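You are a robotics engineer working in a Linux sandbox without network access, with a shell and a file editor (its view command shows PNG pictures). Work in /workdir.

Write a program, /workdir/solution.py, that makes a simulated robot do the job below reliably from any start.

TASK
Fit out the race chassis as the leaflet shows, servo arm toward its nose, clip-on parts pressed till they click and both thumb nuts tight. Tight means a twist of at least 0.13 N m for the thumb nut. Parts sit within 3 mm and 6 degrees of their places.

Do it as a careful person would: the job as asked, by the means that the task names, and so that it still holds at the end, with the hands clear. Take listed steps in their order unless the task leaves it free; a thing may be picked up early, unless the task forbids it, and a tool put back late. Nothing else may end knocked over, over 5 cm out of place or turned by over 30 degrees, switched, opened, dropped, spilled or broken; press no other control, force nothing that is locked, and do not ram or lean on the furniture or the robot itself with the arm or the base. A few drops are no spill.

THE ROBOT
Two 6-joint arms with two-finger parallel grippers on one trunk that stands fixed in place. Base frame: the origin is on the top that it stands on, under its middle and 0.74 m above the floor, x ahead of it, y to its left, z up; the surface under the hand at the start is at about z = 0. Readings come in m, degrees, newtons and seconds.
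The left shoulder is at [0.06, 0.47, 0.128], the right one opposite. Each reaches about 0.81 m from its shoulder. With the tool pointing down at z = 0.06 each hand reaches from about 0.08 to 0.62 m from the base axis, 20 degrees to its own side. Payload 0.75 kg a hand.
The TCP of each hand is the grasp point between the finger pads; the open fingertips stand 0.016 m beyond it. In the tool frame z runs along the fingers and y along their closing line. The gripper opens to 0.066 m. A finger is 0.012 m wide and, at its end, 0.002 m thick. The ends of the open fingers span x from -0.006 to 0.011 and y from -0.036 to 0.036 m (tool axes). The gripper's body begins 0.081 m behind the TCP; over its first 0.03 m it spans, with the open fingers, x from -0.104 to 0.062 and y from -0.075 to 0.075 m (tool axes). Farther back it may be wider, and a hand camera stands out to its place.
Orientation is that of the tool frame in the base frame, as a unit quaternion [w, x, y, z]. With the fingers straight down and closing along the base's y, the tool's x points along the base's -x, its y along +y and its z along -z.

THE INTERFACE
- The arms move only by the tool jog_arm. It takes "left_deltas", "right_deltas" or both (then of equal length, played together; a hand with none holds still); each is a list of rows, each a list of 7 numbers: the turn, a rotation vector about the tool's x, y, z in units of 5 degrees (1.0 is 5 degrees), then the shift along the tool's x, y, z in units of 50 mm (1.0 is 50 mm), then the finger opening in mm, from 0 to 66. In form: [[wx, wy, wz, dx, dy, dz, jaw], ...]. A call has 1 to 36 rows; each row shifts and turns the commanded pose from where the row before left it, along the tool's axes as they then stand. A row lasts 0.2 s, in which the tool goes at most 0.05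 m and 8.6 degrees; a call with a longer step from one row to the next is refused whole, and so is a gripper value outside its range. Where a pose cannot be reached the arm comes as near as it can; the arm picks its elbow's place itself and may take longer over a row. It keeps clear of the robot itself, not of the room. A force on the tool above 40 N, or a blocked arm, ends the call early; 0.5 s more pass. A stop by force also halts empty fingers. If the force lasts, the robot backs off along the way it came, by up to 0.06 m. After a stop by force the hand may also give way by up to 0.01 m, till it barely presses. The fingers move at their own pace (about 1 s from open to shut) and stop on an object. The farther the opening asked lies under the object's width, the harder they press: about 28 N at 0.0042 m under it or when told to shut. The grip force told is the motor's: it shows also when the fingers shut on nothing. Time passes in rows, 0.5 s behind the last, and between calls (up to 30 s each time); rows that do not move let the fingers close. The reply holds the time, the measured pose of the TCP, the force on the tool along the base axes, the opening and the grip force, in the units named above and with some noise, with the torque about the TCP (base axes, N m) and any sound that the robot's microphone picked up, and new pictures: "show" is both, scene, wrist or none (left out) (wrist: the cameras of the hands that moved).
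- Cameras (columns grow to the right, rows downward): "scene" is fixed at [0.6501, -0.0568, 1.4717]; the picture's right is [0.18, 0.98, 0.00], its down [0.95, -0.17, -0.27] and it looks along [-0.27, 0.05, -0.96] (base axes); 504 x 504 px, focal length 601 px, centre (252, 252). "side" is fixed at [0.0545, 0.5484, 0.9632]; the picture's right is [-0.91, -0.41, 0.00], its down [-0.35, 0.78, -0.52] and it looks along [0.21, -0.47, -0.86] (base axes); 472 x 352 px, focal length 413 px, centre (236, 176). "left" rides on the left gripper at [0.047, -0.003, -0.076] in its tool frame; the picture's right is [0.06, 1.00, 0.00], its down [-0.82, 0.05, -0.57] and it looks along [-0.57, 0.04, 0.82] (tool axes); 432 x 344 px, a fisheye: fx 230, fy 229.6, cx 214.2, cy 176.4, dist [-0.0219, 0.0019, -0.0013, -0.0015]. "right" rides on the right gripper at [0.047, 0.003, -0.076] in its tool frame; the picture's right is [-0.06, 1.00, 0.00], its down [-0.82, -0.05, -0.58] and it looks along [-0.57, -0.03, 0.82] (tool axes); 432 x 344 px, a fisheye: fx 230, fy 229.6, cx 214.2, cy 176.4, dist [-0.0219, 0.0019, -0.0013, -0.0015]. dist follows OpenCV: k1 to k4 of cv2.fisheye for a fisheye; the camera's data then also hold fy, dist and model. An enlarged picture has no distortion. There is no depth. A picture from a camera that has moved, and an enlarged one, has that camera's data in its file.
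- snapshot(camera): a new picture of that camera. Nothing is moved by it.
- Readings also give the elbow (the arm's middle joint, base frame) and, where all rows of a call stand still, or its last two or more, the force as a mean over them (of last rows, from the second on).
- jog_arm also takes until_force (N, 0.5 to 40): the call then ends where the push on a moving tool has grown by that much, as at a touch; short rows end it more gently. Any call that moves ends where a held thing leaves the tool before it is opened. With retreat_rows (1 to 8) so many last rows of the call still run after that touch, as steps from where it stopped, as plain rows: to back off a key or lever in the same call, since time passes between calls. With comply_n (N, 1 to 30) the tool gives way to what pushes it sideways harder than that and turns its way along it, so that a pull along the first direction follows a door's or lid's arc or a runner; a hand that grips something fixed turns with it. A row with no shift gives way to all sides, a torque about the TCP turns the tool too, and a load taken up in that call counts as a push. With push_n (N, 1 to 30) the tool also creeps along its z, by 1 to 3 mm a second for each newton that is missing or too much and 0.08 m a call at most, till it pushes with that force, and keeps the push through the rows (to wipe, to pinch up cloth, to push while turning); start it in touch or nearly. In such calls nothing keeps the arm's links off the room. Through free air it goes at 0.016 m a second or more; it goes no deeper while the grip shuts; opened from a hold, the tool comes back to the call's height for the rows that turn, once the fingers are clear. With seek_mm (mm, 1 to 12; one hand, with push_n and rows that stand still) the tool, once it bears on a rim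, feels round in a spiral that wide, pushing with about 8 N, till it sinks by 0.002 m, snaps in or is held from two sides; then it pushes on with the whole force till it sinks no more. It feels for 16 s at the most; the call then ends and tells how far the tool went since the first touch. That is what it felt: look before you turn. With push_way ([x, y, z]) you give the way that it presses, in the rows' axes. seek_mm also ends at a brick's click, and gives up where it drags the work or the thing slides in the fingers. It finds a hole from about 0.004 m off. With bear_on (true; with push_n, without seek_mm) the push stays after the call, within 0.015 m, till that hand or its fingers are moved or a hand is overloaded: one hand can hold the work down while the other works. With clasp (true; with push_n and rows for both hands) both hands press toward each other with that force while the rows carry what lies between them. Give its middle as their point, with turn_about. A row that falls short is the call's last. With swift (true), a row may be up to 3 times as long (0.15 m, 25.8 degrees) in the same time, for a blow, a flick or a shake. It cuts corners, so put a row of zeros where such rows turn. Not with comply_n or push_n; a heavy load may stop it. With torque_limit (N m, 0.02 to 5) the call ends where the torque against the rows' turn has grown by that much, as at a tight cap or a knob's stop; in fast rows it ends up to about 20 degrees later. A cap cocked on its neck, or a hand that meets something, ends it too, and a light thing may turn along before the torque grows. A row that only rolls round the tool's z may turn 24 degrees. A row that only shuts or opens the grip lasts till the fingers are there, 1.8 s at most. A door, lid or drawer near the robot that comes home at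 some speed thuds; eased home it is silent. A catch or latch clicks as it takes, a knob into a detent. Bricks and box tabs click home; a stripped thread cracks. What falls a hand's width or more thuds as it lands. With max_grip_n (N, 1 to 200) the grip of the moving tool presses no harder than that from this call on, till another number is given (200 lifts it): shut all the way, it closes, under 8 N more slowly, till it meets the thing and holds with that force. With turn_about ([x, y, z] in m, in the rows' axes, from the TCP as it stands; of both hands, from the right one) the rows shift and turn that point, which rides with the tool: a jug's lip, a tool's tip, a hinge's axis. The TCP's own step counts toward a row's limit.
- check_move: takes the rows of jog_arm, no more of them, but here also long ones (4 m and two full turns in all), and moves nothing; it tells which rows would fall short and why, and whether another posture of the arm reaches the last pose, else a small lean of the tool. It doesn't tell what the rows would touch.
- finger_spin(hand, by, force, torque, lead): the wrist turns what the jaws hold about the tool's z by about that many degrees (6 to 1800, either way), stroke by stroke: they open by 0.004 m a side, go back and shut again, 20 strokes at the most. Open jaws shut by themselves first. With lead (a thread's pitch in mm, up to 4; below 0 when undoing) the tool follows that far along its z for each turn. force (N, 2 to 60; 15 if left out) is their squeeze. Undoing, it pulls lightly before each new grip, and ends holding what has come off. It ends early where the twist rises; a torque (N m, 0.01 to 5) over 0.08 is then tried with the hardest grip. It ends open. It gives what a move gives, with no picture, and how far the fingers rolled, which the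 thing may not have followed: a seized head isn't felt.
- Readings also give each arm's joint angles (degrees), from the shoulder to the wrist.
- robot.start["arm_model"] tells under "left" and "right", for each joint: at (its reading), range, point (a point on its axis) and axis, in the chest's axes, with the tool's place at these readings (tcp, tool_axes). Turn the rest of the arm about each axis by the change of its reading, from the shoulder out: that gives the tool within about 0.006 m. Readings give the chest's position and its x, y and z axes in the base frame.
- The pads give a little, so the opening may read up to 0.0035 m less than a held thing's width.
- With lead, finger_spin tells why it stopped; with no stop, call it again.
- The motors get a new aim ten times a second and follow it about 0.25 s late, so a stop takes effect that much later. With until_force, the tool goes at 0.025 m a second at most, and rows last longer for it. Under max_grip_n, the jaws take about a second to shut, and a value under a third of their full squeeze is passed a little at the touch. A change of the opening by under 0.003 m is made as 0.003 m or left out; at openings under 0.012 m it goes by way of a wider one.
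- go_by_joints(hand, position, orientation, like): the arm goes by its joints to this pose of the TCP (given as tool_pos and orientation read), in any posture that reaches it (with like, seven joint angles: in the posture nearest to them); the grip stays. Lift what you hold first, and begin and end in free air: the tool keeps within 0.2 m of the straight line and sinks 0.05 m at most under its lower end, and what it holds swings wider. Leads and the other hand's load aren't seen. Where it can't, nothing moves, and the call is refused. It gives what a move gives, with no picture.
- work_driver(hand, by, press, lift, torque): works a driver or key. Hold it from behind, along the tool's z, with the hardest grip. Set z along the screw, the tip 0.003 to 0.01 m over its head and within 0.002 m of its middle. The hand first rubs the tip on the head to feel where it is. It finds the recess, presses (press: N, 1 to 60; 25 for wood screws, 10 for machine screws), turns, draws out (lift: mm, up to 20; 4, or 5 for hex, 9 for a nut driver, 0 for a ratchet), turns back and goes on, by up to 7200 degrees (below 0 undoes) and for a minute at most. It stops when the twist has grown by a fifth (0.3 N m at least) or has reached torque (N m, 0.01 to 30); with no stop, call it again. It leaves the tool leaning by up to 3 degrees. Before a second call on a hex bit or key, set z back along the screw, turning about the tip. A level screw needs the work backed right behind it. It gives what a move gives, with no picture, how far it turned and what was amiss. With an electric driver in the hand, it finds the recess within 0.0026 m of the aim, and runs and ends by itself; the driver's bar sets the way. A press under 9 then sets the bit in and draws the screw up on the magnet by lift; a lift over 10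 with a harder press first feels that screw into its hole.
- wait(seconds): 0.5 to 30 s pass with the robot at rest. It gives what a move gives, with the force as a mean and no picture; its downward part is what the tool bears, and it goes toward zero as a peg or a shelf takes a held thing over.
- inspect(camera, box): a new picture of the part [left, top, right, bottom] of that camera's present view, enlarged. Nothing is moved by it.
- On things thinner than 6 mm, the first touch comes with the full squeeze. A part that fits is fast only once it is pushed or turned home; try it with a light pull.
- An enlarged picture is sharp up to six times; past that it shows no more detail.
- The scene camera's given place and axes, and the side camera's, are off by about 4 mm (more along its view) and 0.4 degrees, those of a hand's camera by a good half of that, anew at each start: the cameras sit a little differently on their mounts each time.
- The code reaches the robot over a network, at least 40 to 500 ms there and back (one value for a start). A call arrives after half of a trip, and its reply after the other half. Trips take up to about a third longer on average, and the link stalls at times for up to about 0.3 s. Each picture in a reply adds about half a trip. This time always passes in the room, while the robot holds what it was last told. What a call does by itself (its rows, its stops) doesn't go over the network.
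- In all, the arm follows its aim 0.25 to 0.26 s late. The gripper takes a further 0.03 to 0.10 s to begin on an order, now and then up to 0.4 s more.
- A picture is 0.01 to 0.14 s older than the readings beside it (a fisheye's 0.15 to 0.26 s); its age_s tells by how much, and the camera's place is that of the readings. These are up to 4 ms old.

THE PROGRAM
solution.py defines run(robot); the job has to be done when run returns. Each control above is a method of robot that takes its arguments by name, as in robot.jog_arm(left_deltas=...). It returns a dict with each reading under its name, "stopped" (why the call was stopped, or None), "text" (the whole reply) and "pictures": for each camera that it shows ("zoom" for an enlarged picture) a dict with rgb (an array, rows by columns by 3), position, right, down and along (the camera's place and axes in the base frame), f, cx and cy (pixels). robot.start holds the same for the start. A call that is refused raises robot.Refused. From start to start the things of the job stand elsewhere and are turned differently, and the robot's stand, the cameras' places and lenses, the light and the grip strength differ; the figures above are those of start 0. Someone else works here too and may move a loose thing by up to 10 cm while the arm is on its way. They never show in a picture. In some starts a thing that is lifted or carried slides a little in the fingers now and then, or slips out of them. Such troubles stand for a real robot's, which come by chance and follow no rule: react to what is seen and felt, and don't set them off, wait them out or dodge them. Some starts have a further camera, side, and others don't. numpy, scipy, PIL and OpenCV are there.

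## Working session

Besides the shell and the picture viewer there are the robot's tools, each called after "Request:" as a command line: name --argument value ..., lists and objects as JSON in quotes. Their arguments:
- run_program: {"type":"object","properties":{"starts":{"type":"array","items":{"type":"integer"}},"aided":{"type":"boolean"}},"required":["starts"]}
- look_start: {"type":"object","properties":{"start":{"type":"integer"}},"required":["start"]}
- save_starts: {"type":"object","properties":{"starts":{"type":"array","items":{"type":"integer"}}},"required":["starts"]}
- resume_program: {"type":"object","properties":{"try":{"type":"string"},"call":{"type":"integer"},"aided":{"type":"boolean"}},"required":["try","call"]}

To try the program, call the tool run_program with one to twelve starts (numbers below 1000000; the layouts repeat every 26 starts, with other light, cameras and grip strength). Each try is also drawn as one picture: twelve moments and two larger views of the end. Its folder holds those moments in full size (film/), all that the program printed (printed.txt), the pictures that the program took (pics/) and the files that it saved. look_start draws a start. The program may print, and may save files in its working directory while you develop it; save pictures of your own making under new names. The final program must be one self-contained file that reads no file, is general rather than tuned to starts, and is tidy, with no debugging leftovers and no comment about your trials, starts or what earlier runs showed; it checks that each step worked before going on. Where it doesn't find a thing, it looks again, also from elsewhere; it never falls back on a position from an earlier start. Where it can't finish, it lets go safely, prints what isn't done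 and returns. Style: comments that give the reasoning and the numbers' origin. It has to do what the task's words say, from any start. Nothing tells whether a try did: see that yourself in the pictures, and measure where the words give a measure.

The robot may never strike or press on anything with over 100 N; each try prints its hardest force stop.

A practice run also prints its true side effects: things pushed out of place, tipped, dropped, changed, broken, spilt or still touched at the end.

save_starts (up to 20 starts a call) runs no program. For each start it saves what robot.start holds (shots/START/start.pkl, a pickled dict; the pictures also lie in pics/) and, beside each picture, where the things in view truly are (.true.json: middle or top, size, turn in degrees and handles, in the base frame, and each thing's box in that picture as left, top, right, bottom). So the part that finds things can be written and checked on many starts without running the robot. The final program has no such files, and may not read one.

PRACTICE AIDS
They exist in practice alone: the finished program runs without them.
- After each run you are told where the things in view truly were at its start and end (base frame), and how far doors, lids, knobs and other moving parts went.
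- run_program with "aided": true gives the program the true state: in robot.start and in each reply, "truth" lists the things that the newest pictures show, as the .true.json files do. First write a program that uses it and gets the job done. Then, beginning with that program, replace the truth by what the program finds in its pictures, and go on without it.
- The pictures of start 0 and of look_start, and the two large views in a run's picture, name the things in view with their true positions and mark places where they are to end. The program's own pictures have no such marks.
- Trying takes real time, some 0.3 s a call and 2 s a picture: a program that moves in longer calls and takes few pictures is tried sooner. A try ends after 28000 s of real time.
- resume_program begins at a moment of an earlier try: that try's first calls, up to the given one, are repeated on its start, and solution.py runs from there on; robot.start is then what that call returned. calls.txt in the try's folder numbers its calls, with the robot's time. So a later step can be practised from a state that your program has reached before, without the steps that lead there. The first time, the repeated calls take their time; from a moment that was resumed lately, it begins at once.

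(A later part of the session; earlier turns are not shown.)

View /workdir/runs/032_start37/film.png

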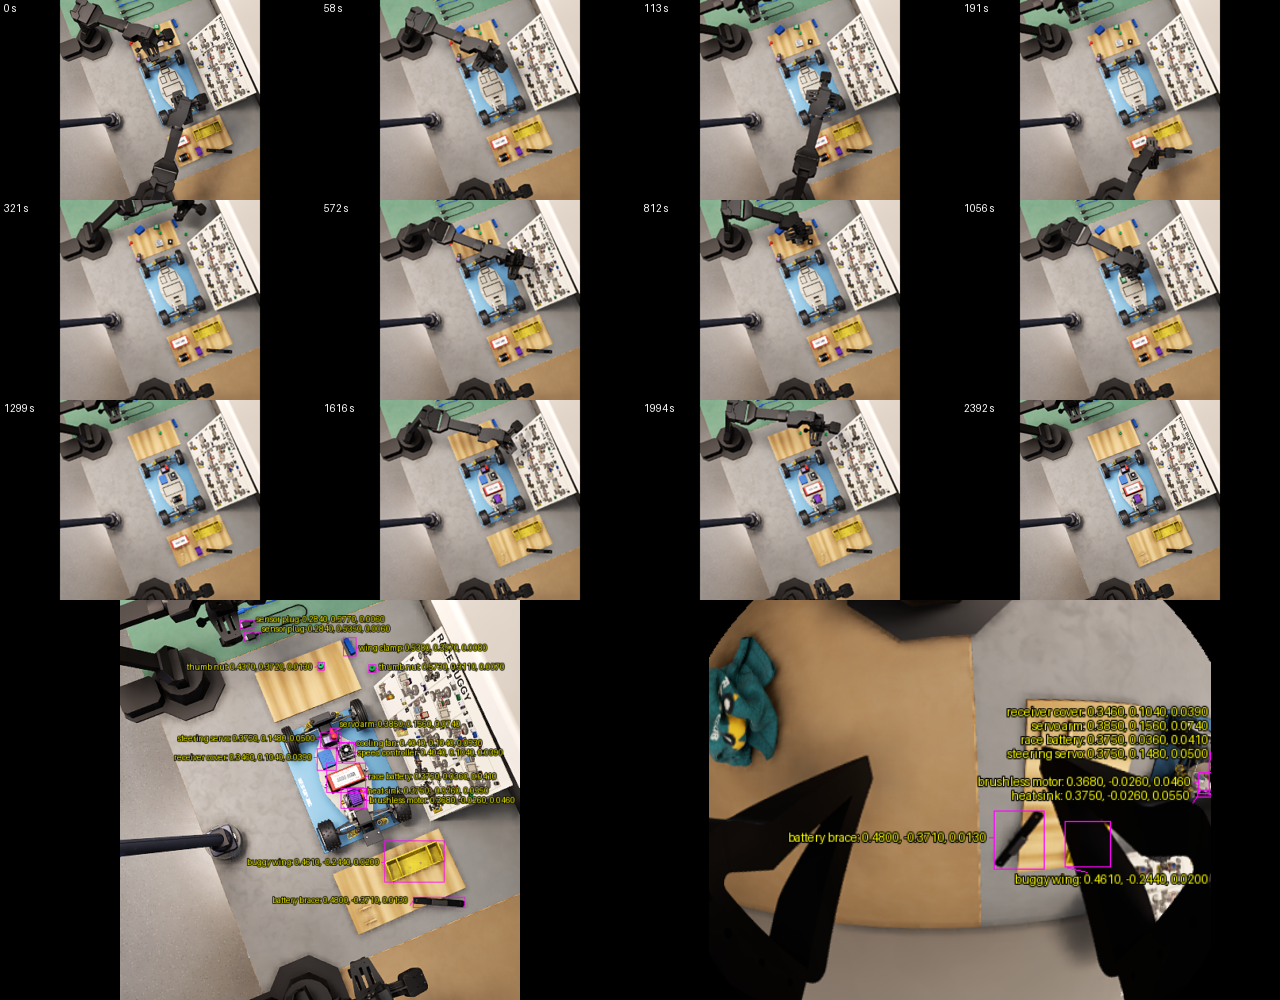

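```bash
cd /workdir && python sv.py 032_start37 47-62 126-127 613-614 c4 s320 && cat src/e_spotting.py && cat src/h_parts.py
```

```text
# ----------------------------------------------------------------------------
# Spotting parts by their colours
# ----------------------------------------------------------------------------

# Middle hue, its range either way, and least saturation; the boards' wood has hue 30 to 45.
HUES = {'red': (0, 13, 0.5), 'yellow': (55, 10, 0.6), 'green': (140, 35, 0.36),
        'blue': (222, 20, 0.4), 'purple': (278, 28, 0.3)}


def colour_masks(picture, grain):
    """Where the picture (grain mm a pixel) shows each of the kit's colours."""
    def disk(mm):
        return cv2.getStructuringElement(cv2.MORPH_ELLIPSE, (2 * round(mm / grain / 2) + 1,) * 2)

    smooth = cv2.GaussianBlur(picture.rgb.astype(np.float32), (0, 0), 0.8)
    hue, saturation, value = cv2.split(cv2.cvtColor(smooth, cv2.COLOR_RGB2HSV))
    # Grain gives very dark pixels any hue, so a colour also needs 14 grey levels of chroma.
    masks = {name: (np.abs(wrap(hue - middle)) < reach) & (saturation > least) & (saturation * value > 14)
             for name, (middle, reach, least) in HUES.items()}
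    masks = {name: cv2.morphologyEx(np.uint8(mask), cv2.MORPH_CLOSE, disk(4)) for name, mask in masks.items()}
    # What is grey or black stands out by its edges from the ground, which is smooth and wide.
    rough = np.hypot(*picture.slopes(1.2)).max(2) > 16 + 0.06 * value
    rough = cv2.morphologyEx(np.uint8(rough), cv2.MORPH_CLOSE, disk(3))
    count, labels, stats, _ = cv2.connectedComponentsWithStats(1 - rough, connectivity=4)
    bright = np.bincount(labels.ravel(), value.ravel(), count) / np.maximum(stats[:, 4], 1) > 0.5 * np.median(value)
    ground = (stats[:, 4] * grain ** 2 > 500) & bright & (np.arange(count) > 0)
    coloured = cv2.dilate(sum(masks[name] for name in ('red', 'yellow', 'green', 'blue')), disk(4))
    masks['grey'] = np.uint8(~ground[labels] & (coloured == 0))
    return {name: cv2.morphologyEx(mask, cv2.MORPH_OPEN, disk({'grey': 13, 'yellow': 7}.get(name, 2.5)))
            for name, mask in masks.items()}


class Spot:
    """A patch of one colour: its middle, and the area (mm2) within its outline."""

    def __init__(self, colour, place, area, whole, picture):
        self.colour, self.place, self.area, self.whole, self.picture = colour, place, area, whole, picture


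def spots_in(picture, hidden, height):
    """The coloured patches in a picture; hidden marks the pixels that don't count."""
    grain = length(picture.on_level(np.divide(picture.size, 2), height) - picture.frame[:3, 3]) / picture.f
    clear = cv2.erode(np.uint8(~hidden), np.ones((5, 5)), borderValue=0)
    spots = []
    for colour, mask in colour_masks(picture, grain).items():
        for outline in cv2.findContours(mask * ~hidden, cv2.RETR_EXTERNAL, cv2.CHAIN_APPROX_NONE)[0]:
            x, y = outline[:, 0].T
            hull = picture.on_level(cv2.convexHull(outline)[:, 0], height)
            moments = cv2.moments(hull[:, :2].astype(np.float32))
            if moments['m00'] > 60:
                place = np.array([moments['m10'], moments['m01'], height * moments['m00']]) / moments['m00']
                spots.append(Spot(colour, place, moments['m00'], clear[y, x].all(), picture))
    return spots


def silhouette(picture, things, grow=0):
    """The pixels that these things cover; each is a shape with its pose."""
    mask = np.zeros(picture.size[::-1], np.uint8)
    for shape, T in things:
        for solid in shape.solids:
            corners = apply(T, solid.corners + solid.rounding * np.sign(solid.corners - solid.corners.mean(0)))
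            if apply(inv(picture.frame), corners)[:, 2].max() > 10:
                cv2.fillConvexPoly(mask, cv2.convexHull(picture.project(corners).round().astype(np.int32)), 1)
    return cv2.dilate(mask, np.ones((2 * grow + 1,) * 2)) > 0


def changes(before, after):
    """What is new in a fixed camera's picture: how striking each patch is, and its middle pixel."""
    old, new = (cv2.GaussianBlur(p.rgb.astype(np.float32), (0, 0), 1.2) + 10 for p in (before, after))
    new *= np.median(old / new, axis=(0, 1))
    # The chassis may have shifted by two pixels on its jig, and grain stays under 12 grey levels.
    near = np.ones((5, 5))
    excess = np.clip(np.maximum(new - cv2.dilate(old, near), cv2.erode(old, near) - new).max(2) - 12, 0, 30)
    count, labels = cv2.connectedComponents(cv2.dilate(np.uint8(excess > 0), np.ones((11, 11))))
    patches = [cv2.moments(excess * (labels == k)) for k in range(1, count)]
    return [(m['m00'], np.array([m['m10'], m['m01']]) / m['m00']) for m in patches if m['m00'] > 150]


def lying(part, attitudes, point, step):
    """The poses in which a part, in any of these attitudes and headings, lies under a point."""
    poses = []
    for attitude in attitudes:
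        # Upright or overturned, a part repeats itself within a turn.
        span = 360 / part.repeats if abs(attitude[2, 2]) > 0.999 else 360
        count = math.ceil(math.radians(span) * part.shape.radius / step)
        poses += [resting(part, turn(Z * span * k / count) @ attitude, point[:2]) for k in range(count)]
    return poses


def weight_of(seen):
    """The edges found beyond what chance would give. Parts seldom lie upside down."""
    return seen.count * (seen.support - 0.3) * (1 + 0.2 * min(0.0, seen.T[2, 2]))


def refit(part, T, pictures, others):
    stride = max(1, round(part.shape.radius / 30))
    return fit(part.shape, T, pictures, 18, (10, 10, 10, 5, 5, 5), others, stride)


def lettering(T, pictures):
    """How much redder the battery's label is at its maker's name than diagonally opposite."""
    name = grid(np.arange(-33, 13), np.arange(10, 15), [24.8])
    redness = 0.0
    for picture, sign in itertools.product(pictures, (1, -1)):
        rgb = sample(picture.rgb, picture.project(apply(T, name * (sign, sign, 1)))[None]).mean((0, 1))
        redness += sign * (rgb[0] - rgb[1])
    return redness


def which_way(part, T, pictures, others):
    """A box has the same outline when it is turned round or over; only its marks tell.

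    Returns the best fit, and whether another way round fits nearly as well.
    """
    fits = [refit(part, T @ twin, pictures, others) for twin in part.twins]
    if part.name == 'battery':
        # Its terminals are too faint to tell its ends apart.
        fits = [f for f in fits if f.T[2, 2] < 0.5 or lettering(f.T, pictures) > 0] or fits
    best, *rest = sorted(fits, key=weight_of, reverse=True)
    return best, any(weight_of(f) > 0.88 * weight_of(best) for f in rest)


def recognise(part, pictures, point, reach, others, aloft, stages):
    """Fits of a part that lies within reach of a point, in these stages of its attitudes.

    It lies on the table or a board, or else aloft, at about the point's own height.
    """
    shape, fits = part.shape, []
    coarse, stride = 0.55 + shape.radius / 70, max(2, round(shape.radius / 12))
    shifts = grid(steps(reach, 1.6 * coarse), steps(reach, 1.6 * coarse), steps(12, 3) if aloft else (0, 3, 6))
    for attitudes, step in (part.attitudes + part.tumbled * part.dropped)[stages]:
        poses = lying(part, attitudes, point, step * coarse)
        if aloft:
            poses = [shift(z=point[2] - apply(T, shape.middle)[2]) @ T for T in poses]
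        found = search(shape, poses, shifts, pictures, coarse, others, stride)
        fits += [refit(part, T, pictures, others) for _, T in found]
        if max(fits, key=weight_of).support > part.clear + 0.15:
            break
    return fits
# ----------------------------------------------------------------------------
# The parts, their seats, and the ways to hold them
# ----------------------------------------------------------------------------

# The point between the pads, 3 mm behind the fingertips, about which a grasp leans.
PAD = np.array([0, 0, 13.0])
CUBE_TURNS = sorted((pose(R.round()) for R in Rotation.create_group('O').as_matrix()),
                    key=lambda T: (-T[2, 2], -T[0, 0]))


def grips(headings, width, heights, at=(0, 0), dislike=0.0, frail=False):
    """Places for the pads, best first. At heading 0 the fingers close along the part's y.

    frail: the fingertips have to go right down to the table, and catch a mere point.
    """
    return [(shift(*at, z) @ upright(heading + flip), width, dislike + 0.4 * rank, frail)
            for heading in headings for flip in (0, 180) for rank, z in enumerate(heights)]


def by_faces(height):
    """The pads on top and underside: this gets a part that lies on its side out of a tight spot."""
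    return [(shift(z=height / 2) @ upright(heading) @ turn(X * roll), height, 2, False)
            for heading in (0, 180) for roll in (90, -90)]


def tipped(degrees, ways, repeats):
    """Attitudes tipped in so many ways, less those that a part's symmetry makes alike."""
    return [turn(apply(turn(Z * 360 * k / ways), X) * degrees) for k in range(max(1, ways // repeats))]


class Part:
    """One part of the kit, and what is known of its whereabouts.

    patch: its colour, and the area (mm2) that it covers as seen from above.
    seat, turns: its place on the chassis, and how often it fits there in a full turn.
    entry: how far above its seat it is clear of what guides it.
    repeats: how often it looks the same in a full turn, if that differs from turns.
    clear: the share of its edges that must be found for it to count as seen.
    """

    def __init__(self, name, pieces, patch, seat, turns, entry, holds,
                 clips=False, repeats=None, clear=0.5):
        self.name, self.shape, self.entry, self.clips = name, Shape(pieces), entry, clips
        (self.colour, self.area), self.clear, self.repeats = patch, clear, repeats or turns
        self.seats = [shift(*seat) @ turn(Z * 360 * k / turns) for k in range(turns)]
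        self.T, self.seat, self.last_seen, self.seen_by = None, None, None, set()
        self.dropped, self.silent_tries = False, 0
        # The clips click at 4 to 18 N. A nut's thread takes it 5 mm above its seat.
        # The wing would turn between the pads under more than a touch.
        self.forces = (2, 6, 10, 14, 18) if clips else {'nut': (2,), 'wing': (2, 4)}.get(name, (2, 7))
        self.rest = 5 if name == 'nut' else 0

        # Flat, leaning on a board's edge, and on its side; each with its step for the search.
        self.sides = tipped(90, 4, self.repeats)
        self.attitudes = [([pose()], 2.5), (tipped(20, 8, self.repeats), 4), (self.sides, 4)]
        # After a fall it may lie any way.
        self.tumbled = [(tipped(180, 1, 1), 2.5)] + [(tipped(degrees, 8, self.repeats), 4)
                                                     for degrees in (45, 160, 68, 135, 112)]
        if name == 'nut':
            self.attitudes.insert(2, self.tumbled.pop(1))
        if name == 'motor':
            self.attitudes = self.attitudes[:1]
            self.tumbled = [([turn(Y * degrees), turn(Y * -degrees)], 3) for degrees in (20, 45, 90, 68)]
        # The turns that leave its bounding box nearly as it is, less those that change nothing.
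        size, middle = np.ptp(self.shape.corners, axis=0), shift(*self.shape.middle)
        alike = [turn(X * 90 * k) for k in range(4)] if name == 'motor' else [
            turn(Z * 90 * k) for k in range(4) if k * self.repeats % 4 == 0]
        twins = []
        for T in CUBE_TURNS:
            if (length(np.abs(apply(T, size)) - size) < 5
                    and not any(np.allclose(T, twin @ same) for twin in twins for same in alike)):
                twins.append(T)
        self.twins = [middle @ T @ inv(middle) for T in twins]
        # What is round may spin between the pads.
        self.spins = {'servo arm': steps(16, 8), 'nut': steps(9, 4.5)}.get(name, [0])

        leans = [(*hold, lean) for hold in holds for lean in range(-150, 151, 5)]
        self.grasps = np.array([T @ turn(Y * lean) @ shift(*-PAD) for T, *_, lean in leans])
        self.widths, self.dislikes, self.frail, self.leans = np.array([hold[1:] for hold in leans]).T
        self._fits = {}

    def is_at(self, T):
        """Notes the part's pose. The motor's roll about its axis can't be seen, and counts as none."""
        if self.name == 'motor':
            T = T @ shift(z=18) @ turn(X * math.degrees(math.atan2(-T[2, 1], T[2, 2]))) @ shift(z=-18)
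        self.T = T

    def fits_fingers(self, k):
        """Whether the hand meets the part with its fingertips alone in this grasp."""
        if k not in self._fits:
            points = apply(self.grasps[k], hand_points(self.widths[k] + 2))
            self._fits[k] = self.shape.distance(points).min() > 0.3
        return self._fits[k]


def kit():
    """The parts in the leaflet's order."""
    # On its side the servo arm rests on its lever, which slopes by 12 degrees to a point 3 mm up.
    along_lever = [hold for s in (1, -1) for hold in grips([12 * s], 31.5, [9], (-1.8 * s, 7.6), 2, True)]
    by_ribs = [hold for x in (44.5, -44.5, 75.5, -75.5) for hold in grips([90], 3, [19], (x, -22), abs(x) / 12)]
    nuts = [Part('nut', nut_pieces(), ('green', 300), (x, 0, 28.2), 6, 12,
                 grips(range(0, 180, 15), 18.6, [7, 9]) + by_faces(13), repeats=16, clear=0.36)
            for x in (-60, 60)]
    return [
        Part('speed controller', controller_pieces(), ('grey', 2300), (29, 68, 0), 2, 6,
             grips([0], 40, [12, 16]) + grips([90], 37, [12, 16])),
        Part('receiver', receiver_pieces(), ('green', 820), (-29, 68, 0), 1, 6,
             grips([0], 34, [11.5]) + grips([90], 24, [11.5])),
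        Part('servo', servo_pieces(), ('grey', 1750), (0, 112, 0), 1, 12,
             grips([0], 20, [21, 27, 32]) + grips([90], 40, [17], dislike=3)),
        Part('fan', fan_pieces(), ('grey', 1350), (29, 68, 18.6), 4, 3,
             grips([0, 90], 30, [8, 9.5]) + grips([0, 90], 30, [6], dislike=2), clips=True),
        Part('cover', cover_pieces(), ('blue', 2100), (-29, 68, 0.5), 2, 17,
             grips([0], 47.7, [11, 15]) + grips([90], 37.7, [11, 15]), clips=True),
        Part('servo arm', servo_arm_pieces(), ('red', 380), (10, 112, 39.2), 1, 5,
             grips([90, 75, 105], 16, [6.5, 9]) + along_lever + by_faces(13.1), clips=True, clear=0.47),
        Part('motor', motor_pieces(), ('grey', 3000), (0, -61.85, 0), 1, 12, grips([0], 36, [17.5, 20])),
        Part('heat sink', heat_sink_pieces(), ('purple', 1500), (0, -61.85, 11), 2, 22,
             grips([0], 44, [19, 25]) + grips([90], 28, [25], dislike=3), clips=True),
        Part('battery', battery_pieces(), ('red', 4800), (0, 0, 0), 1, 8,
             grips([0], 47, [16, 19, 21.5]) + by_faces(24.8)),
        Part('brace', brace_pieces(), ('grey', 4000), (0, 0, 24.8), 2, 15.5,
             grips([0], 13.5, [9.5, 11.5]) + grips([90], 43.2, [9.5], dislike=3)),
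        *nuts,
        Part('wing', wing_pieces(), ('yellow', 8500), (0, -175.8, 58.6), 1, 12,
             grips([0], 2.6, [18], (0, -39.3)) + by_ribs),
        Part('clamp', clamp_pieces(), ('blue', 880), (0, -175.8, 61.5), 2, 10,
             grips([90], 52, [7, 10]) + grips([0], 16, [8], dislike=3) + by_faces(14), clips=True),
    ]


@functools.cache
def hand_points(jaw):
    """Points on the fingers and on the gripper's body (the task's figures), in the tool frame."""
    points = []
    for finger in finger_pieces(jaw):
        low, high = finger.corners[:4], finger.corners[4:]
        for t in np.linspace(0, 1, 9 if low[0, 2] > 0 else 3):
            corners = low + t * (high - low)
            points += [corners, (corners + np.roll(corners, 1, 0)) / 2]
    points.append([(x, y * (jaw / 2 + 0.6), 16) for x in (-6, 6) for y in (-1, 1)])
    points.append([(x, y, z) for x in (-104, -60, -20, 20, 62) for y in (-75, -38, 0, 38, 75)
                   for z in (-81, -111)])
    points.append([(x, y, -64) for x in (35, 62) for y in (-15, 15)])
    return np.concatenate(points)


def clearance(points, things):
    """The least distance of points from things: pairs of shape and pose."""
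    least = 99.0
    for shape, T in things:
        local = apply(inv(T), points)
        local = local[np.linalg.norm(local - shape.middle, axis=1) < shape.radius + 10]
        if len(local):
            least = min(least, shape.distance(local).min())
    return least
```

View /workdir/pics/m.png

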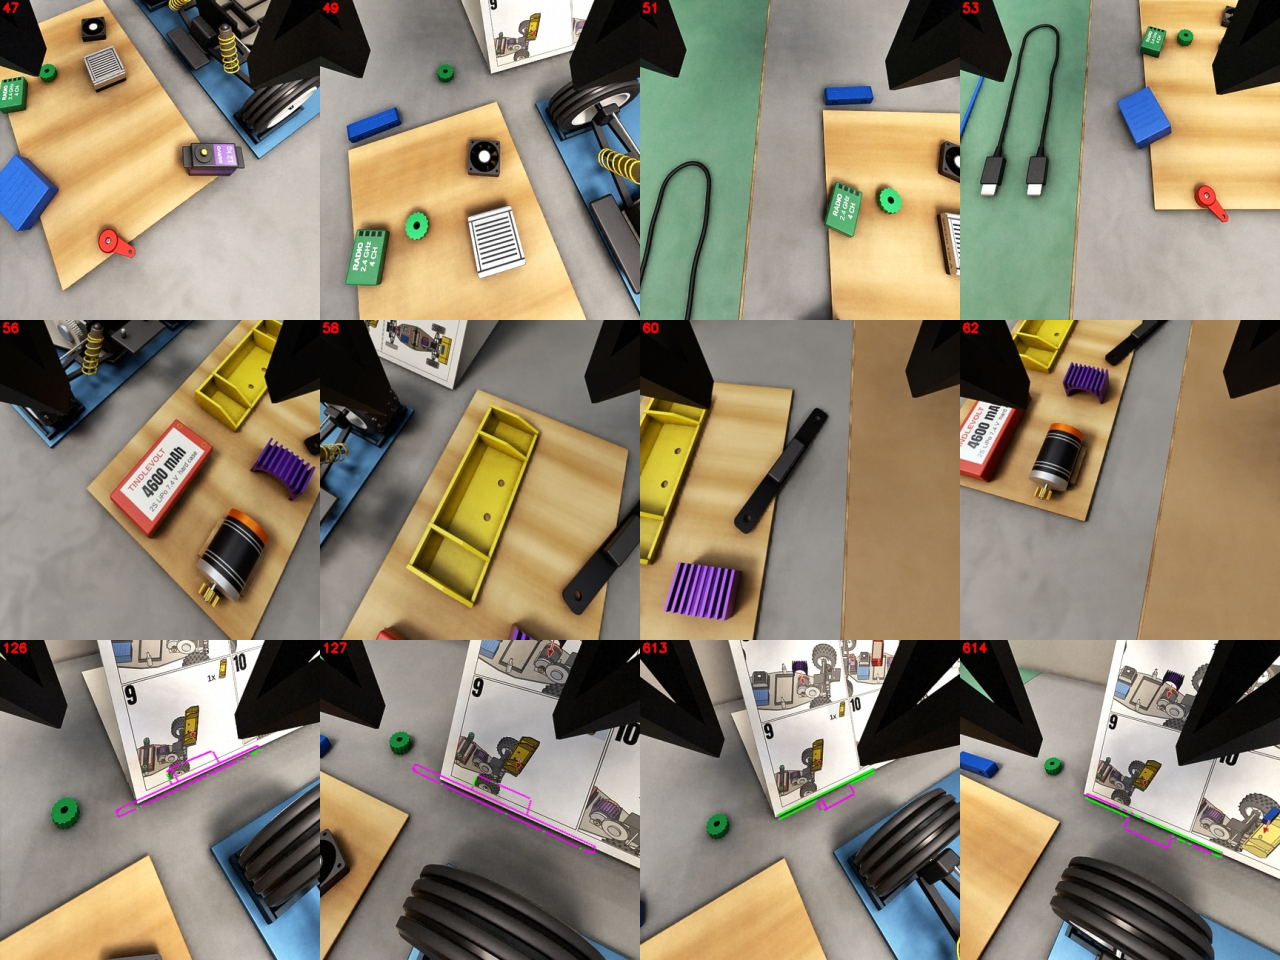

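```bash
cd /workdir && cat src/b_shapes.py src/d_vision.py
```

```text
# ----------------------------------------------------------------------------
# Shapes: convex solids and flat marks, with points sampled along their edges.
# ----------------------------------------------------------------------------

def rect(x, y, corner=0.0, at=(0, 0)):
    """Outline of a rectangle, x by y, with rounded corners."""
    steps = (0, 22.5, 45, 67.5, 90) if corner else (45,)
    return np.array([[at[0] + sx * (x / 2 - corner) + corner * math.cos(math.radians(90 * k + a)),
                      at[1] + sy * (y / 2 - corner) + corner * math.sin(math.radians(90 * k + a))]
                     for k, (sx, sy) in enumerate([(1, 1), (-1, 1), (-1, -1), (1, -1)])
                     for a in steps])


def disc(diameter, at=(0, 0), sides=24):
    a = (np.arange(sides) + 0.5) * 2 * np.pi / sides
    return np.c_[np.cos(a), np.sin(a)] * diameter / (1 + math.cos(np.pi / sides)) + at


def ring(outline, level, axis=2):
    """An outline laid across an axis: (x, y) across z, (y, z) across x, (x, z) across y."""
    return np.insert(np.asarray(outline, float), axis, level, axis=1)


class Solid:
    """The convex body between two rings of corners, grown by a rounding radius."""

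    def __init__(self, low, high, colour, rounding=0.0, edges='ends sides'):
        self.colour, self.rounding, self.creased = colour, rounding, 'outline' not in edges
        self.corners = np.r_[low, high]
        middle = self.corners.mean(0)
        low2, high2 = np.roll(low, -1, 0), np.roll(high, -1, 0)
        self.faces = [low, high] + list(np.stack([low, low2, high2, high], 1))
        normals = unit([np.cross(f - f[0], np.roll(f, -1, 0) - f[0]).sum(0) for f in self.faces])
        anchors = np.array([f.mean(0) for f in self.faces])
        normals *= np.sign(((anchors - middle) * normals).sum(1))[:, None]
        self.planes = np.c_[normals, (normals * anchors).sum(1) + rounding]
        self.edges = []
        for k, side in enumerate(normals[2:]):
            if 'ends' in edges or 'low' in edges:
                self.edges.append((low[k], low2[k], side, normals[0]))
            if 'ends' in edges or 'high' in edges:
                self.edges.append((high[k], high2[k], side, normals[1]))
            if 'sides' in edges:
                self.edges.append((low[k], high[k], side, normals[2:][k - 1]))


class Mark:
    """A flat patch on a face: a label, a stripe, the mouth of a hole."""

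    def __init__(self, corners, normal, colour):
        self.colour, self.rounding, self.planes, self.creased = colour, 0.0, None, True
        self.corners = corners
        self.faces, self.normal = [corners], np.asarray(normal, float)
        self.edges = [(a, b, self.normal, self.normal)
                      for a, b in zip(corners, np.roll(corners, -1, 0))]


def prism(outline, low, high, colour, axis=2, edges='ends sides'):
    return Solid(ring(outline, low, axis), ring(outline, high, axis), colour, edges=edges)


def rod(diameter, low, high, colour, at=(0, 0), axis=2, edges='ends sides', tip=None):
    """A cylinder, or a cone if the diameter of its tip is given."""
    sides = 32 if diameter > 25 else 24 if diameter > 9 else 16
    return Solid(ring(disc(diameter, at, sides), low, axis),
                 ring(disc(tip or diameter, at, sides), high, axis), colour, edges=edges)


def box(x, y, low, high, colour, at=(0, 0), rounding=0.0, edges='ends sides'):
    outline = rect(x - 2 * rounding, y - 2 * rounding, at=at)
    return Solid(ring(outline, low + rounding), ring(outline, high - rounding), colour,
                 rounding, edges)


def mark(outline, level, colour, axis=2, facing=1):
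    return Mark(ring(outline, level, axis), np.eye(3)[axis] * facing, colour)


class Shape:
    """A rigid set of solids and marks."""

    def __init__(self, pieces, spacing=1.5):
        self.pieces = pieces
        self.solids = [p for p in pieces if p.planes is not None]
        self.planes = np.concatenate([s.planes for s in self.solids])
        self.first_plane = np.cumsum([0] + [len(s.planes) for s in self.solids[:-1]])
        # For lines of sight, a rounded solid counts as the largest sharp one that fits in it.
        self.cores = self.planes.astype(np.float32)
        self.cores[:, 3] -= np.concatenate([[0.43 * s.rounding] * len(s.planes) for s in self.solids])
        self.corners = np.concatenate([s.corners + s.rounding * np.sign(s.corners - s.corners.mean(0))
                                       for s in self.solids])
        self.middle = (self.corners.min(0) + self.corners.max(0)) / 2
        self.radius = np.linalg.norm(self.corners - self.middle, axis=1).max()
        rows = []
        for index, piece in enumerate(pieces):
            centre = piece.corners.mean(0)
            for a, b, n1, n2 in piece.edges:
                count = self.samples_on(a, b, spacing)
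                along = unit(b - a)
                out = (a + b) / 2 - centre if piece.planes is None else n1 + n2
                out = unit(out - along * (out @ along))
                share = min(1.0, length(b - a) / spacing)
                for t in (np.arange(count) + 0.5) / count:
                    rows.append(np.r_[a + t * (b - a), along, n1, n2, out,
                                      piece.rounding, share, index])
        rows = np.array(rows).reshape(-1, 18)
        self.point, self.along, self.n1, self.n2, self.out = np.split(rows[:, :15], 5, axis=1)
        self.rounding, self.share, self.piece = rows[:, 15], rows[:, 16], rows[:, 17].astype(int)
        self.is_mark = np.array([p.planes is None for p in pieces])[self.piece]
        self.colour = np.array([p.colour for p in pieces])[self.piece]
        # Facets that meet at under 25 degrees stand for a round face, which has no crease.
        self.sharp = self.is_mark | ((self.n1 * self.n2).sum(1) < math.cos(math.radians(25)))
        self.sharp &= np.array([p.creased for p in pieces])[self.piece]

    @staticmethod
    def samples_on(a, b, spacing):
        return max(1, round(length(b - a) / spacing))

    def apart(self, T, U):
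        """How far the shape's corners lie apart in two poses, at the most."""
        return np.linalg.norm(apply(T, self.corners) - apply(U, self.corners), axis=1).max()

    def spans(self, eye, points, grow=0.0):
        """Where the rays from eye (0) to points (1) enter and leave each solid."""
        planes = self.cores
        rate = (points - eye).astype(np.float32) @ planes[:, :3].T
        rate[np.abs(rate) < 1e-9] = 1e-9
        t = (planes[:, 3] + np.float32(grow) - planes[:, :3] @ eye.astype(np.float32)) / rate
        return (np.maximum.reduceat(np.where(rate < 0, t, 0), self.first_plane, axis=1),
                np.minimum.reduceat(np.where(rate > 0, t, 9), self.first_plane, axis=1))

    def hides(self, eye, points, grow=-0.15):
        enter, leave = self.spans(eye, points, grow)
        return ((enter < leave) & (enter < 1)).any(1)

    def distance(self, points):
        """Distance of points from the shape; a little short of the truth off its edges."""
        over = points @ self.planes[:, :3].T - self.planes[:, 3]
        return np.maximum.reduceat(over, self.first_plane, axis=1).min(1)

    def edge_points(self, eye, which):
        """The chosen samples as seen from eye: place, outward way, is outline, faces the eye."""
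        sight = unit(eye - self.point[which])
        out, along = self.out[which], self.along[which]
        c1, c2 = (self.n1[which] * sight).sum(1), (self.n2[which] * sight).sum(1)
        outline = (c1 > 0) != (c2 > 0)
        across = unit(np.cross(along, sight))
        across *= np.where((across * out).sum(1) < 0, -1, 1)[:, None]
        # The outline of a rounded edge lies where the line of sight grazes it.
        place = self.point[which] + self.rounding[which, None] * np.where(outline[:, None], across, out)
        # A crease next to a face that is seen edge-on can't be told from the outline.
        crease = self.sharp[which] & (np.minimum(c1, c2) > 0.12)
        return place, across, outline, outline | crease


# ----------------------------------------------------------------------------
# Fitting shapes to pictures
# ----------------------------------------------------------------------------

def camera_pose(data):
    """Where the robot tells that a picture's camera is; its x is right and its y down."""
    axes = np.c_[data['right'], data['down'], data['along']]
    return pose(Rotation.from_matrix(axes).as_matrix(), np.multiply(data['position'], 1000))


class Picture:
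    """An enlarged picture, and the pose of its camera in some working frame."""

    def __init__(self, data, frame):
        self.rgb, self.f, self.frame = data['rgb'], data['f'], frame
        self.centre = np.array([data['cx'], data['cy']]) - 0.5
        self.size = self.rgb.shape[1::-1]
        self._slopes, self._nearness = {}, {}

    def project(self, points):
        local = apply(inv(self.frame), points)
        return local[..., :2] / np.maximum(local[..., 2:], 1.0) * self.f + self.centre

    def ray(self, pixel):
        pixel = np.asarray(pixel, float)
        local = np.concatenate([(pixel - self.centre) / self.f, np.ones_like(pixel[..., :1])], -1)
        return unit(local) @ self.frame[:3, :3].T

    def holds(self, pixels, margin=3):
        return ((pixels >= margin) & (pixels < np.subtract(self.size, margin + 1))).all(-1)

    def overhead(self, middle, size, grain):
        """The picture as if its camera looked straight down: size mm round a point, grain mm a pixel."""
        eye, count = self.frame[:3, 3], int(size / grain)
        centre = count / 2 + (eye - middle)[:2] * (1, -1) / grain
        plan = Picture({'rgb': np.empty((count, count, 3)), 'f': (eye[2] - middle[2]) / grain,
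                        'cx': centre[0], 'cy': centre[1]}, shift(*eye) @ turn(X * 180))
        pixels = self.project(eye + 100 * plan.ray(np.stack(np.meshgrid(range(count), range(count)), -1)))
        plan.rgb = sample(self.rgb, np.clip(pixels, 0, np.subtract(self.size, 1)))
        return plan

    def on_level(self, pixels, height):
        """The points at this height that the pixels show."""
        eye, ray = self.frame[:3, 3], self.ray(pixels)
        return eye + ray * (height - eye[2]) / np.minimum(ray[..., 2:], -0.05)

    def slopes(self, blur):
        """Colour slopes to the right and downward, in grey levels for a whole step."""
        if blur not in self._slopes:
            smooth = cv2.GaussianBlur(self.rgb.astype(np.float32), (0, 0), blur)
            gain = math.hypot(blur, 0.8) * math.sqrt(2 * math.pi) / 8
            self._slopes[blur] = [cv2.Sobel(smooth, cv2.CV_32F, dx, 1 - dx, scale=gain)
                                  for dx in (1, 0)]
        return self._slopes[blur]

    def nearness(self, kind, scale):
        """For 16 ways of leaving a face of this kind: how near each pixel is to such an edge.

        The maps are shrunk by scale, and an edge counts for about three of their pixels.
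        """
        if (kind, scale) not in self._nearness:
            small = cv2.resize(self.rgb.astype(np.float32), None, None, 1 / scale, 1 / scale, cv2.INTER_AREA)
            right, down = (cv2.Sobel(small, cv2.CV_32F, dx, 1 - dx, scale=0.25) for dx in (1, 0))
            maps = []
            for a in np.arange(16) * np.pi / 8:
                nx, ny = math.cos(a), math.sin(a)
                rise, skew = right * nx + down * ny, right * ny - down * nx
                size = np.maximum((rise ** 2).mean(2) - 3 * (skew ** 2).mean(2), 0)
                size *= np.where(rise @ LEAVING[kind] < 0, 0.03, 1)
                strength = size / (size + 22 ** 2)
                spread = [cv2.dilate(strength, np.ones((n, n))) * w for n, w in [(1, 1), (3, 0.85), (5, 0.5)]]
                maps.append(np.pad(np.max(spread, 0), 1))
            self._nearness[kind, scale] = np.array(maps)
        return self._nearness[kind, scale]


def sample(image, pixels):
    pixels = pixels.astype(np.float32)
    return cv2.remap(image, pixels[..., 0], pixels[..., 1], cv2.INTER_LINEAR)


def visible_edges(shape, T, picture, others=(), stride=1):
    """Indices of the edge samples that the picture should show; others: (shape, pose) in the way."""
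    eye = apply(inv(T), picture.frame[:3, 3])
    which = np.arange(0, len(shape.point), stride)
    place, _, _, faces = shape.edge_points(eye, which)
    keep = faces & picture.holds(picture.project(apply(T, place)))
    which, place = which[keep], place[keep]
    keep = ~shape.hides(eye, place + unit(eye - place) * 0.3)
    for other, at in others:
        to_other = inv(at) @ T
        keep[keep] = ~other.hides(apply(to_other, eye), apply(to_other, place[keep]), grow=0.6)
    return which[keep]


def project_edges(shape, T, picture, which):
    """Each sample's pixel, its outward normal there, whether it is on an outline, and its rates.

    Rates: pixels across the edge for each degree of turn about the middle and each mm of shift.
    """
    place, across, outline, _ = shape.edge_points(apply(inv(T), picture.frame[:3, 3]), which)
    place, across = apply(T, place), across @ T[:3, :3].T
    pixel = picture.project(place)
    along = unit(picture.project(place + 0.1 * shape.along[which] @ T[:3, :3].T) - pixel)
    normal = along[:, ::-1] * (1, -1)
    outward = ((picture.project(place + 0.1 * across) - pixel) * normal).sum(1)
    push = across * (np.abs(outward) / 0.1)[:, None]
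    rates = np.c_[np.cross(place - apply(T, shape.middle), push) * math.radians(1), push]
    return pixel, normal * np.where(outward < 0, -1, 1)[:, None], outline, rates


class Edges:
    """The edges that a picture shows within reach (pixels) of a shape's edge samples."""

    def __init__(self, shape, T, picture, which, reach, drift=(0, 0)):
        self.pixel, self.normal, self.outline, self.rates = project_edges(shape, T, picture, which)
        self.pixel += drift
        self.share = shape.share[which]

        blur = 0.8 if reach < 7 else 1.4 if reach < 16 else 2.2
        step = blur / 0.8 * 0.75
        offsets = np.arange(-math.ceil(reach / step) - 1, math.ceil(reach / step) + 2) * step
        line = self.pixel[:, None] + offsets[:, None] * self.normal[:, None]
        right, down = (sample(s, line) for s in picture.slopes(blur))
        nx, ny = self.normal[:, 0, None, None], self.normal[:, 1, None, None]
        rise, skew = right * nx + down * ny, right * ny - down * nx
        # Steps that run more than 30 degrees off the edge's own way belong to something else.
        size = np.sqrt(np.maximum((rise ** 2).mean(2) - 3 * (skew ** 2).mean(2), 0))
        wanted = np.array([LEAVING[c] for c in shape.colour[which]])
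        wanted *= (self.outline | shape.is_mark[which])[:, None]
        size *= np.where((rise * wanted[:, None]).sum(2) < 0, 0.25, 1)
        before, size, after = size[:, :-2], size[:, 1:-1], size[:, 2:]
        peak = (size > before) & (size >= after) & picture.holds(line[:, 1:-1], 2)
        bend = np.minimum(before + after - 2 * size, -1e-6)
        self.offset = offsets[1:-1] + np.clip((before - after) / (2 * bend), -1, 1) * step
        # Grain stays under 5 grey levels; from about 30 on a step is surely an edge.
        self.strength = peak * size ** 2 / (size ** 2 + 18 ** 2) * (size > 4)
        self.strength *= np.sqrt(size / np.maximum(size.max(1, keepdims=True), 1))

    def match(self, moved, spread):
        """Each sample's likely offset and its weight, were the samples moved so far."""
        near = self.strength * np.exp(-0.5 * ((self.offset - moved[:, None]) / spread) ** 2)
        total = near.sum(1)
        return (near * self.offset).sum(1) / (total + 1e-9), self.share * total / (total + 0.1)


class Fit:
    """A pose, how well the edges pin it down, and the share of so many samples that found an edge."""

    def __init__(self, T, information, support, count):
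        self.T, self.information, self.support, self.count = T, information, support, count


def fit(shape, T, pictures, reach, doubt, others=(), stride=1, least=2.5):
    """Moves a shape from T onto the edges in the pictures, looking ever less far (reach, pixels).

    doubt: how far off T may be (3 turns, 3 shifts). Views from different postures disagree
    by up to 1.5 mm, so each of several pictures may also drift sideways by itself.
    """
    prior, unknowns = T, 6 + 2 * len(pictures)
    drift_doubt = [(0.5 if len(pictures) > 1 else 1e-3) * p.f / length(apply(T, shape.middle) - p.frame[:3, 3])
                   for p in pictures]
    stiffness = np.diag(np.r_[doubt, np.repeat(drift_doubt, 2)] ** -2.0)
    drifts = np.zeros((len(pictures), 2))
    while True:
        sets = []
        for k, picture in enumerate(pictures):
            which = visible_edges(shape, T, picture, others, stride)
            if len(which):
                edges = Edges(shape, T, picture, which, reach, drifts[k])
                sets.append((edges, np.c_[edges.rates, np.kron(np.eye(len(pictures))[k], edges.normal)]))
        if not sets:
            return Fit(T, np.zeros((6, 6)), 0.0, 0)
        away, step = np.r_[gap(T, prior, shape.middle), drifts.ravel()], np.zeros(unknowns)
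        for spread in np.geomspace(reach / 2, max(reach / 4.5, 0.7), 8):
            information, pull = np.zeros((unknowns, unknowns)), np.zeros(unknowns)
            for edges, rates in sets:
                offset, weight = edges.match(rates @ step, spread)
                # Neighbouring samples err alike, so each counts as if it were 3 spreads off.
                weighted = rates.T * weight * stride / (3 * spread) ** 2
                information += weighted @ rates
                pull += weighted @ offset
            step = np.linalg.solve(information + stiffness, pull - stiffness @ away)
        T = nudge(T, step[:6], apply(T, shape.middle))
        drifts += step[6:].reshape(-1, 2)
        if reach <= least:
            count = sum(edges.share.sum() for edges, _ in sets)
            found = sum(edges.match(rates @ step, 0.8)[1].sum() for edges, rates in sets)
            return Fit(T, information[:6, :6], found / count, count * stride)
        reach = max(least, reach * 0.6)


def search(shape, poses, shifts, pictures, coarse, others=(), stride=2, keep=4):
    """Tries every pose with every shift; returns the best few that differ, with their scores.

    coarse: the size of a pixel (mm) at which the pictures are compared.
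    """
    found = []
    for T in poses:
        total, count = np.zeros(len(shifts)), 1e-9
        for picture in pictures:
            which = visible_edges(shape, T, picture, others, stride)
            if len(which) < 5:
                continue
            pixel, normal, outline, _ = project_edges(shape, T, picture, which)
            middle = apply(T, shape.middle)
            local = apply(inv(picture.frame), middle)
            scale = max(1, round(2 * coarse * picture.f / local[2]) / 2)
            # A shift moves the outline as a whole and makes it grow or shrink.
            grown = local[2] / apply(inv(picture.frame), middle + shifts)[:, 2]
            at = picture.project(middle + shifts) + (pixel - picture.project(middle))[:, None] * grown[:, None]
            at = ((at + 0.5) / scale + 1).astype(int)
            way = np.round(np.arctan2(normal[:, 1], normal[:, 0]) * 8 / np.pi).astype(int) % 16
            kinds = np.where(outline | shape.is_mark[which], shape.colour[which], 'any')
            for kind in set(kinds):
                maps, those = picture.nearness(kind, scale), kinds == kind
                x, y = (np.clip(at[those, :, k], 0, maps.shape[2 - k] - 1) for k in (0, 1))
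                total += shape.share[which[those]] @ maps[way[those, None], y, x]
            count += shape.share[which].sum()
        found.append((total.max() / count, shift(*shifts[total.argmax()]) @ T))
    best = []
    for score, T in sorted(found, key=lambda f: -f[0]):
        if len(best) < keep and all(shape.apart(T, U) > 3 * coarse for _, U in best):
            best.append((score, T))
    return best


def grid(*ranges):
    return np.array(list(itertools.product(*ranges)), float)


def steps(reach, step):
    return np.arange(-math.floor(reach / step), math.floor(reach / step) + 1) * step


def slide(shape, T, picture, point, reach):
    """T, swung about the camera by up to reach pixels, so that its edges best meet the picture's."""
    which = visible_edges(shape, T, picture, stride=3)
    if not len(which):
        return T
    pixel, normal, outline, _ = project_edges(shape, T, picture, which)
    shifts = grid(steps(reach, 3), steps(reach, 3))
    right, down = (sample(s, pixel[:, None] + shifts) for s in picture.slopes(2.2))
    nx, ny = normal[:, 0, None, None], normal[:, 1, None, None]
    rise, skew = right * nx + down * ny, right * ny - down * nx
    size = np.maximum((rise ** 2).mean(2) - 3 * (skew ** 2).mean(2), 0)
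    wanted = np.array([LEAVING[c] for c in shape.colour[which]]) * (outline | shape.is_mark[which])[:, None]
    size *= (rise * wanted[:, None]).sum(2) >= 0
    best = shifts[(shape.share[which] @ (size / (size + 30 ** 2))).argmax()]
    eye = picture.frame[:3, 3]
    a, b = unit(point - eye), picture.ray(picture.project(point) + best)
    return nudge(T, np.r_[unit(np.cross(a, b)) * angle(a, b), 0, 0, 0], eye)
```

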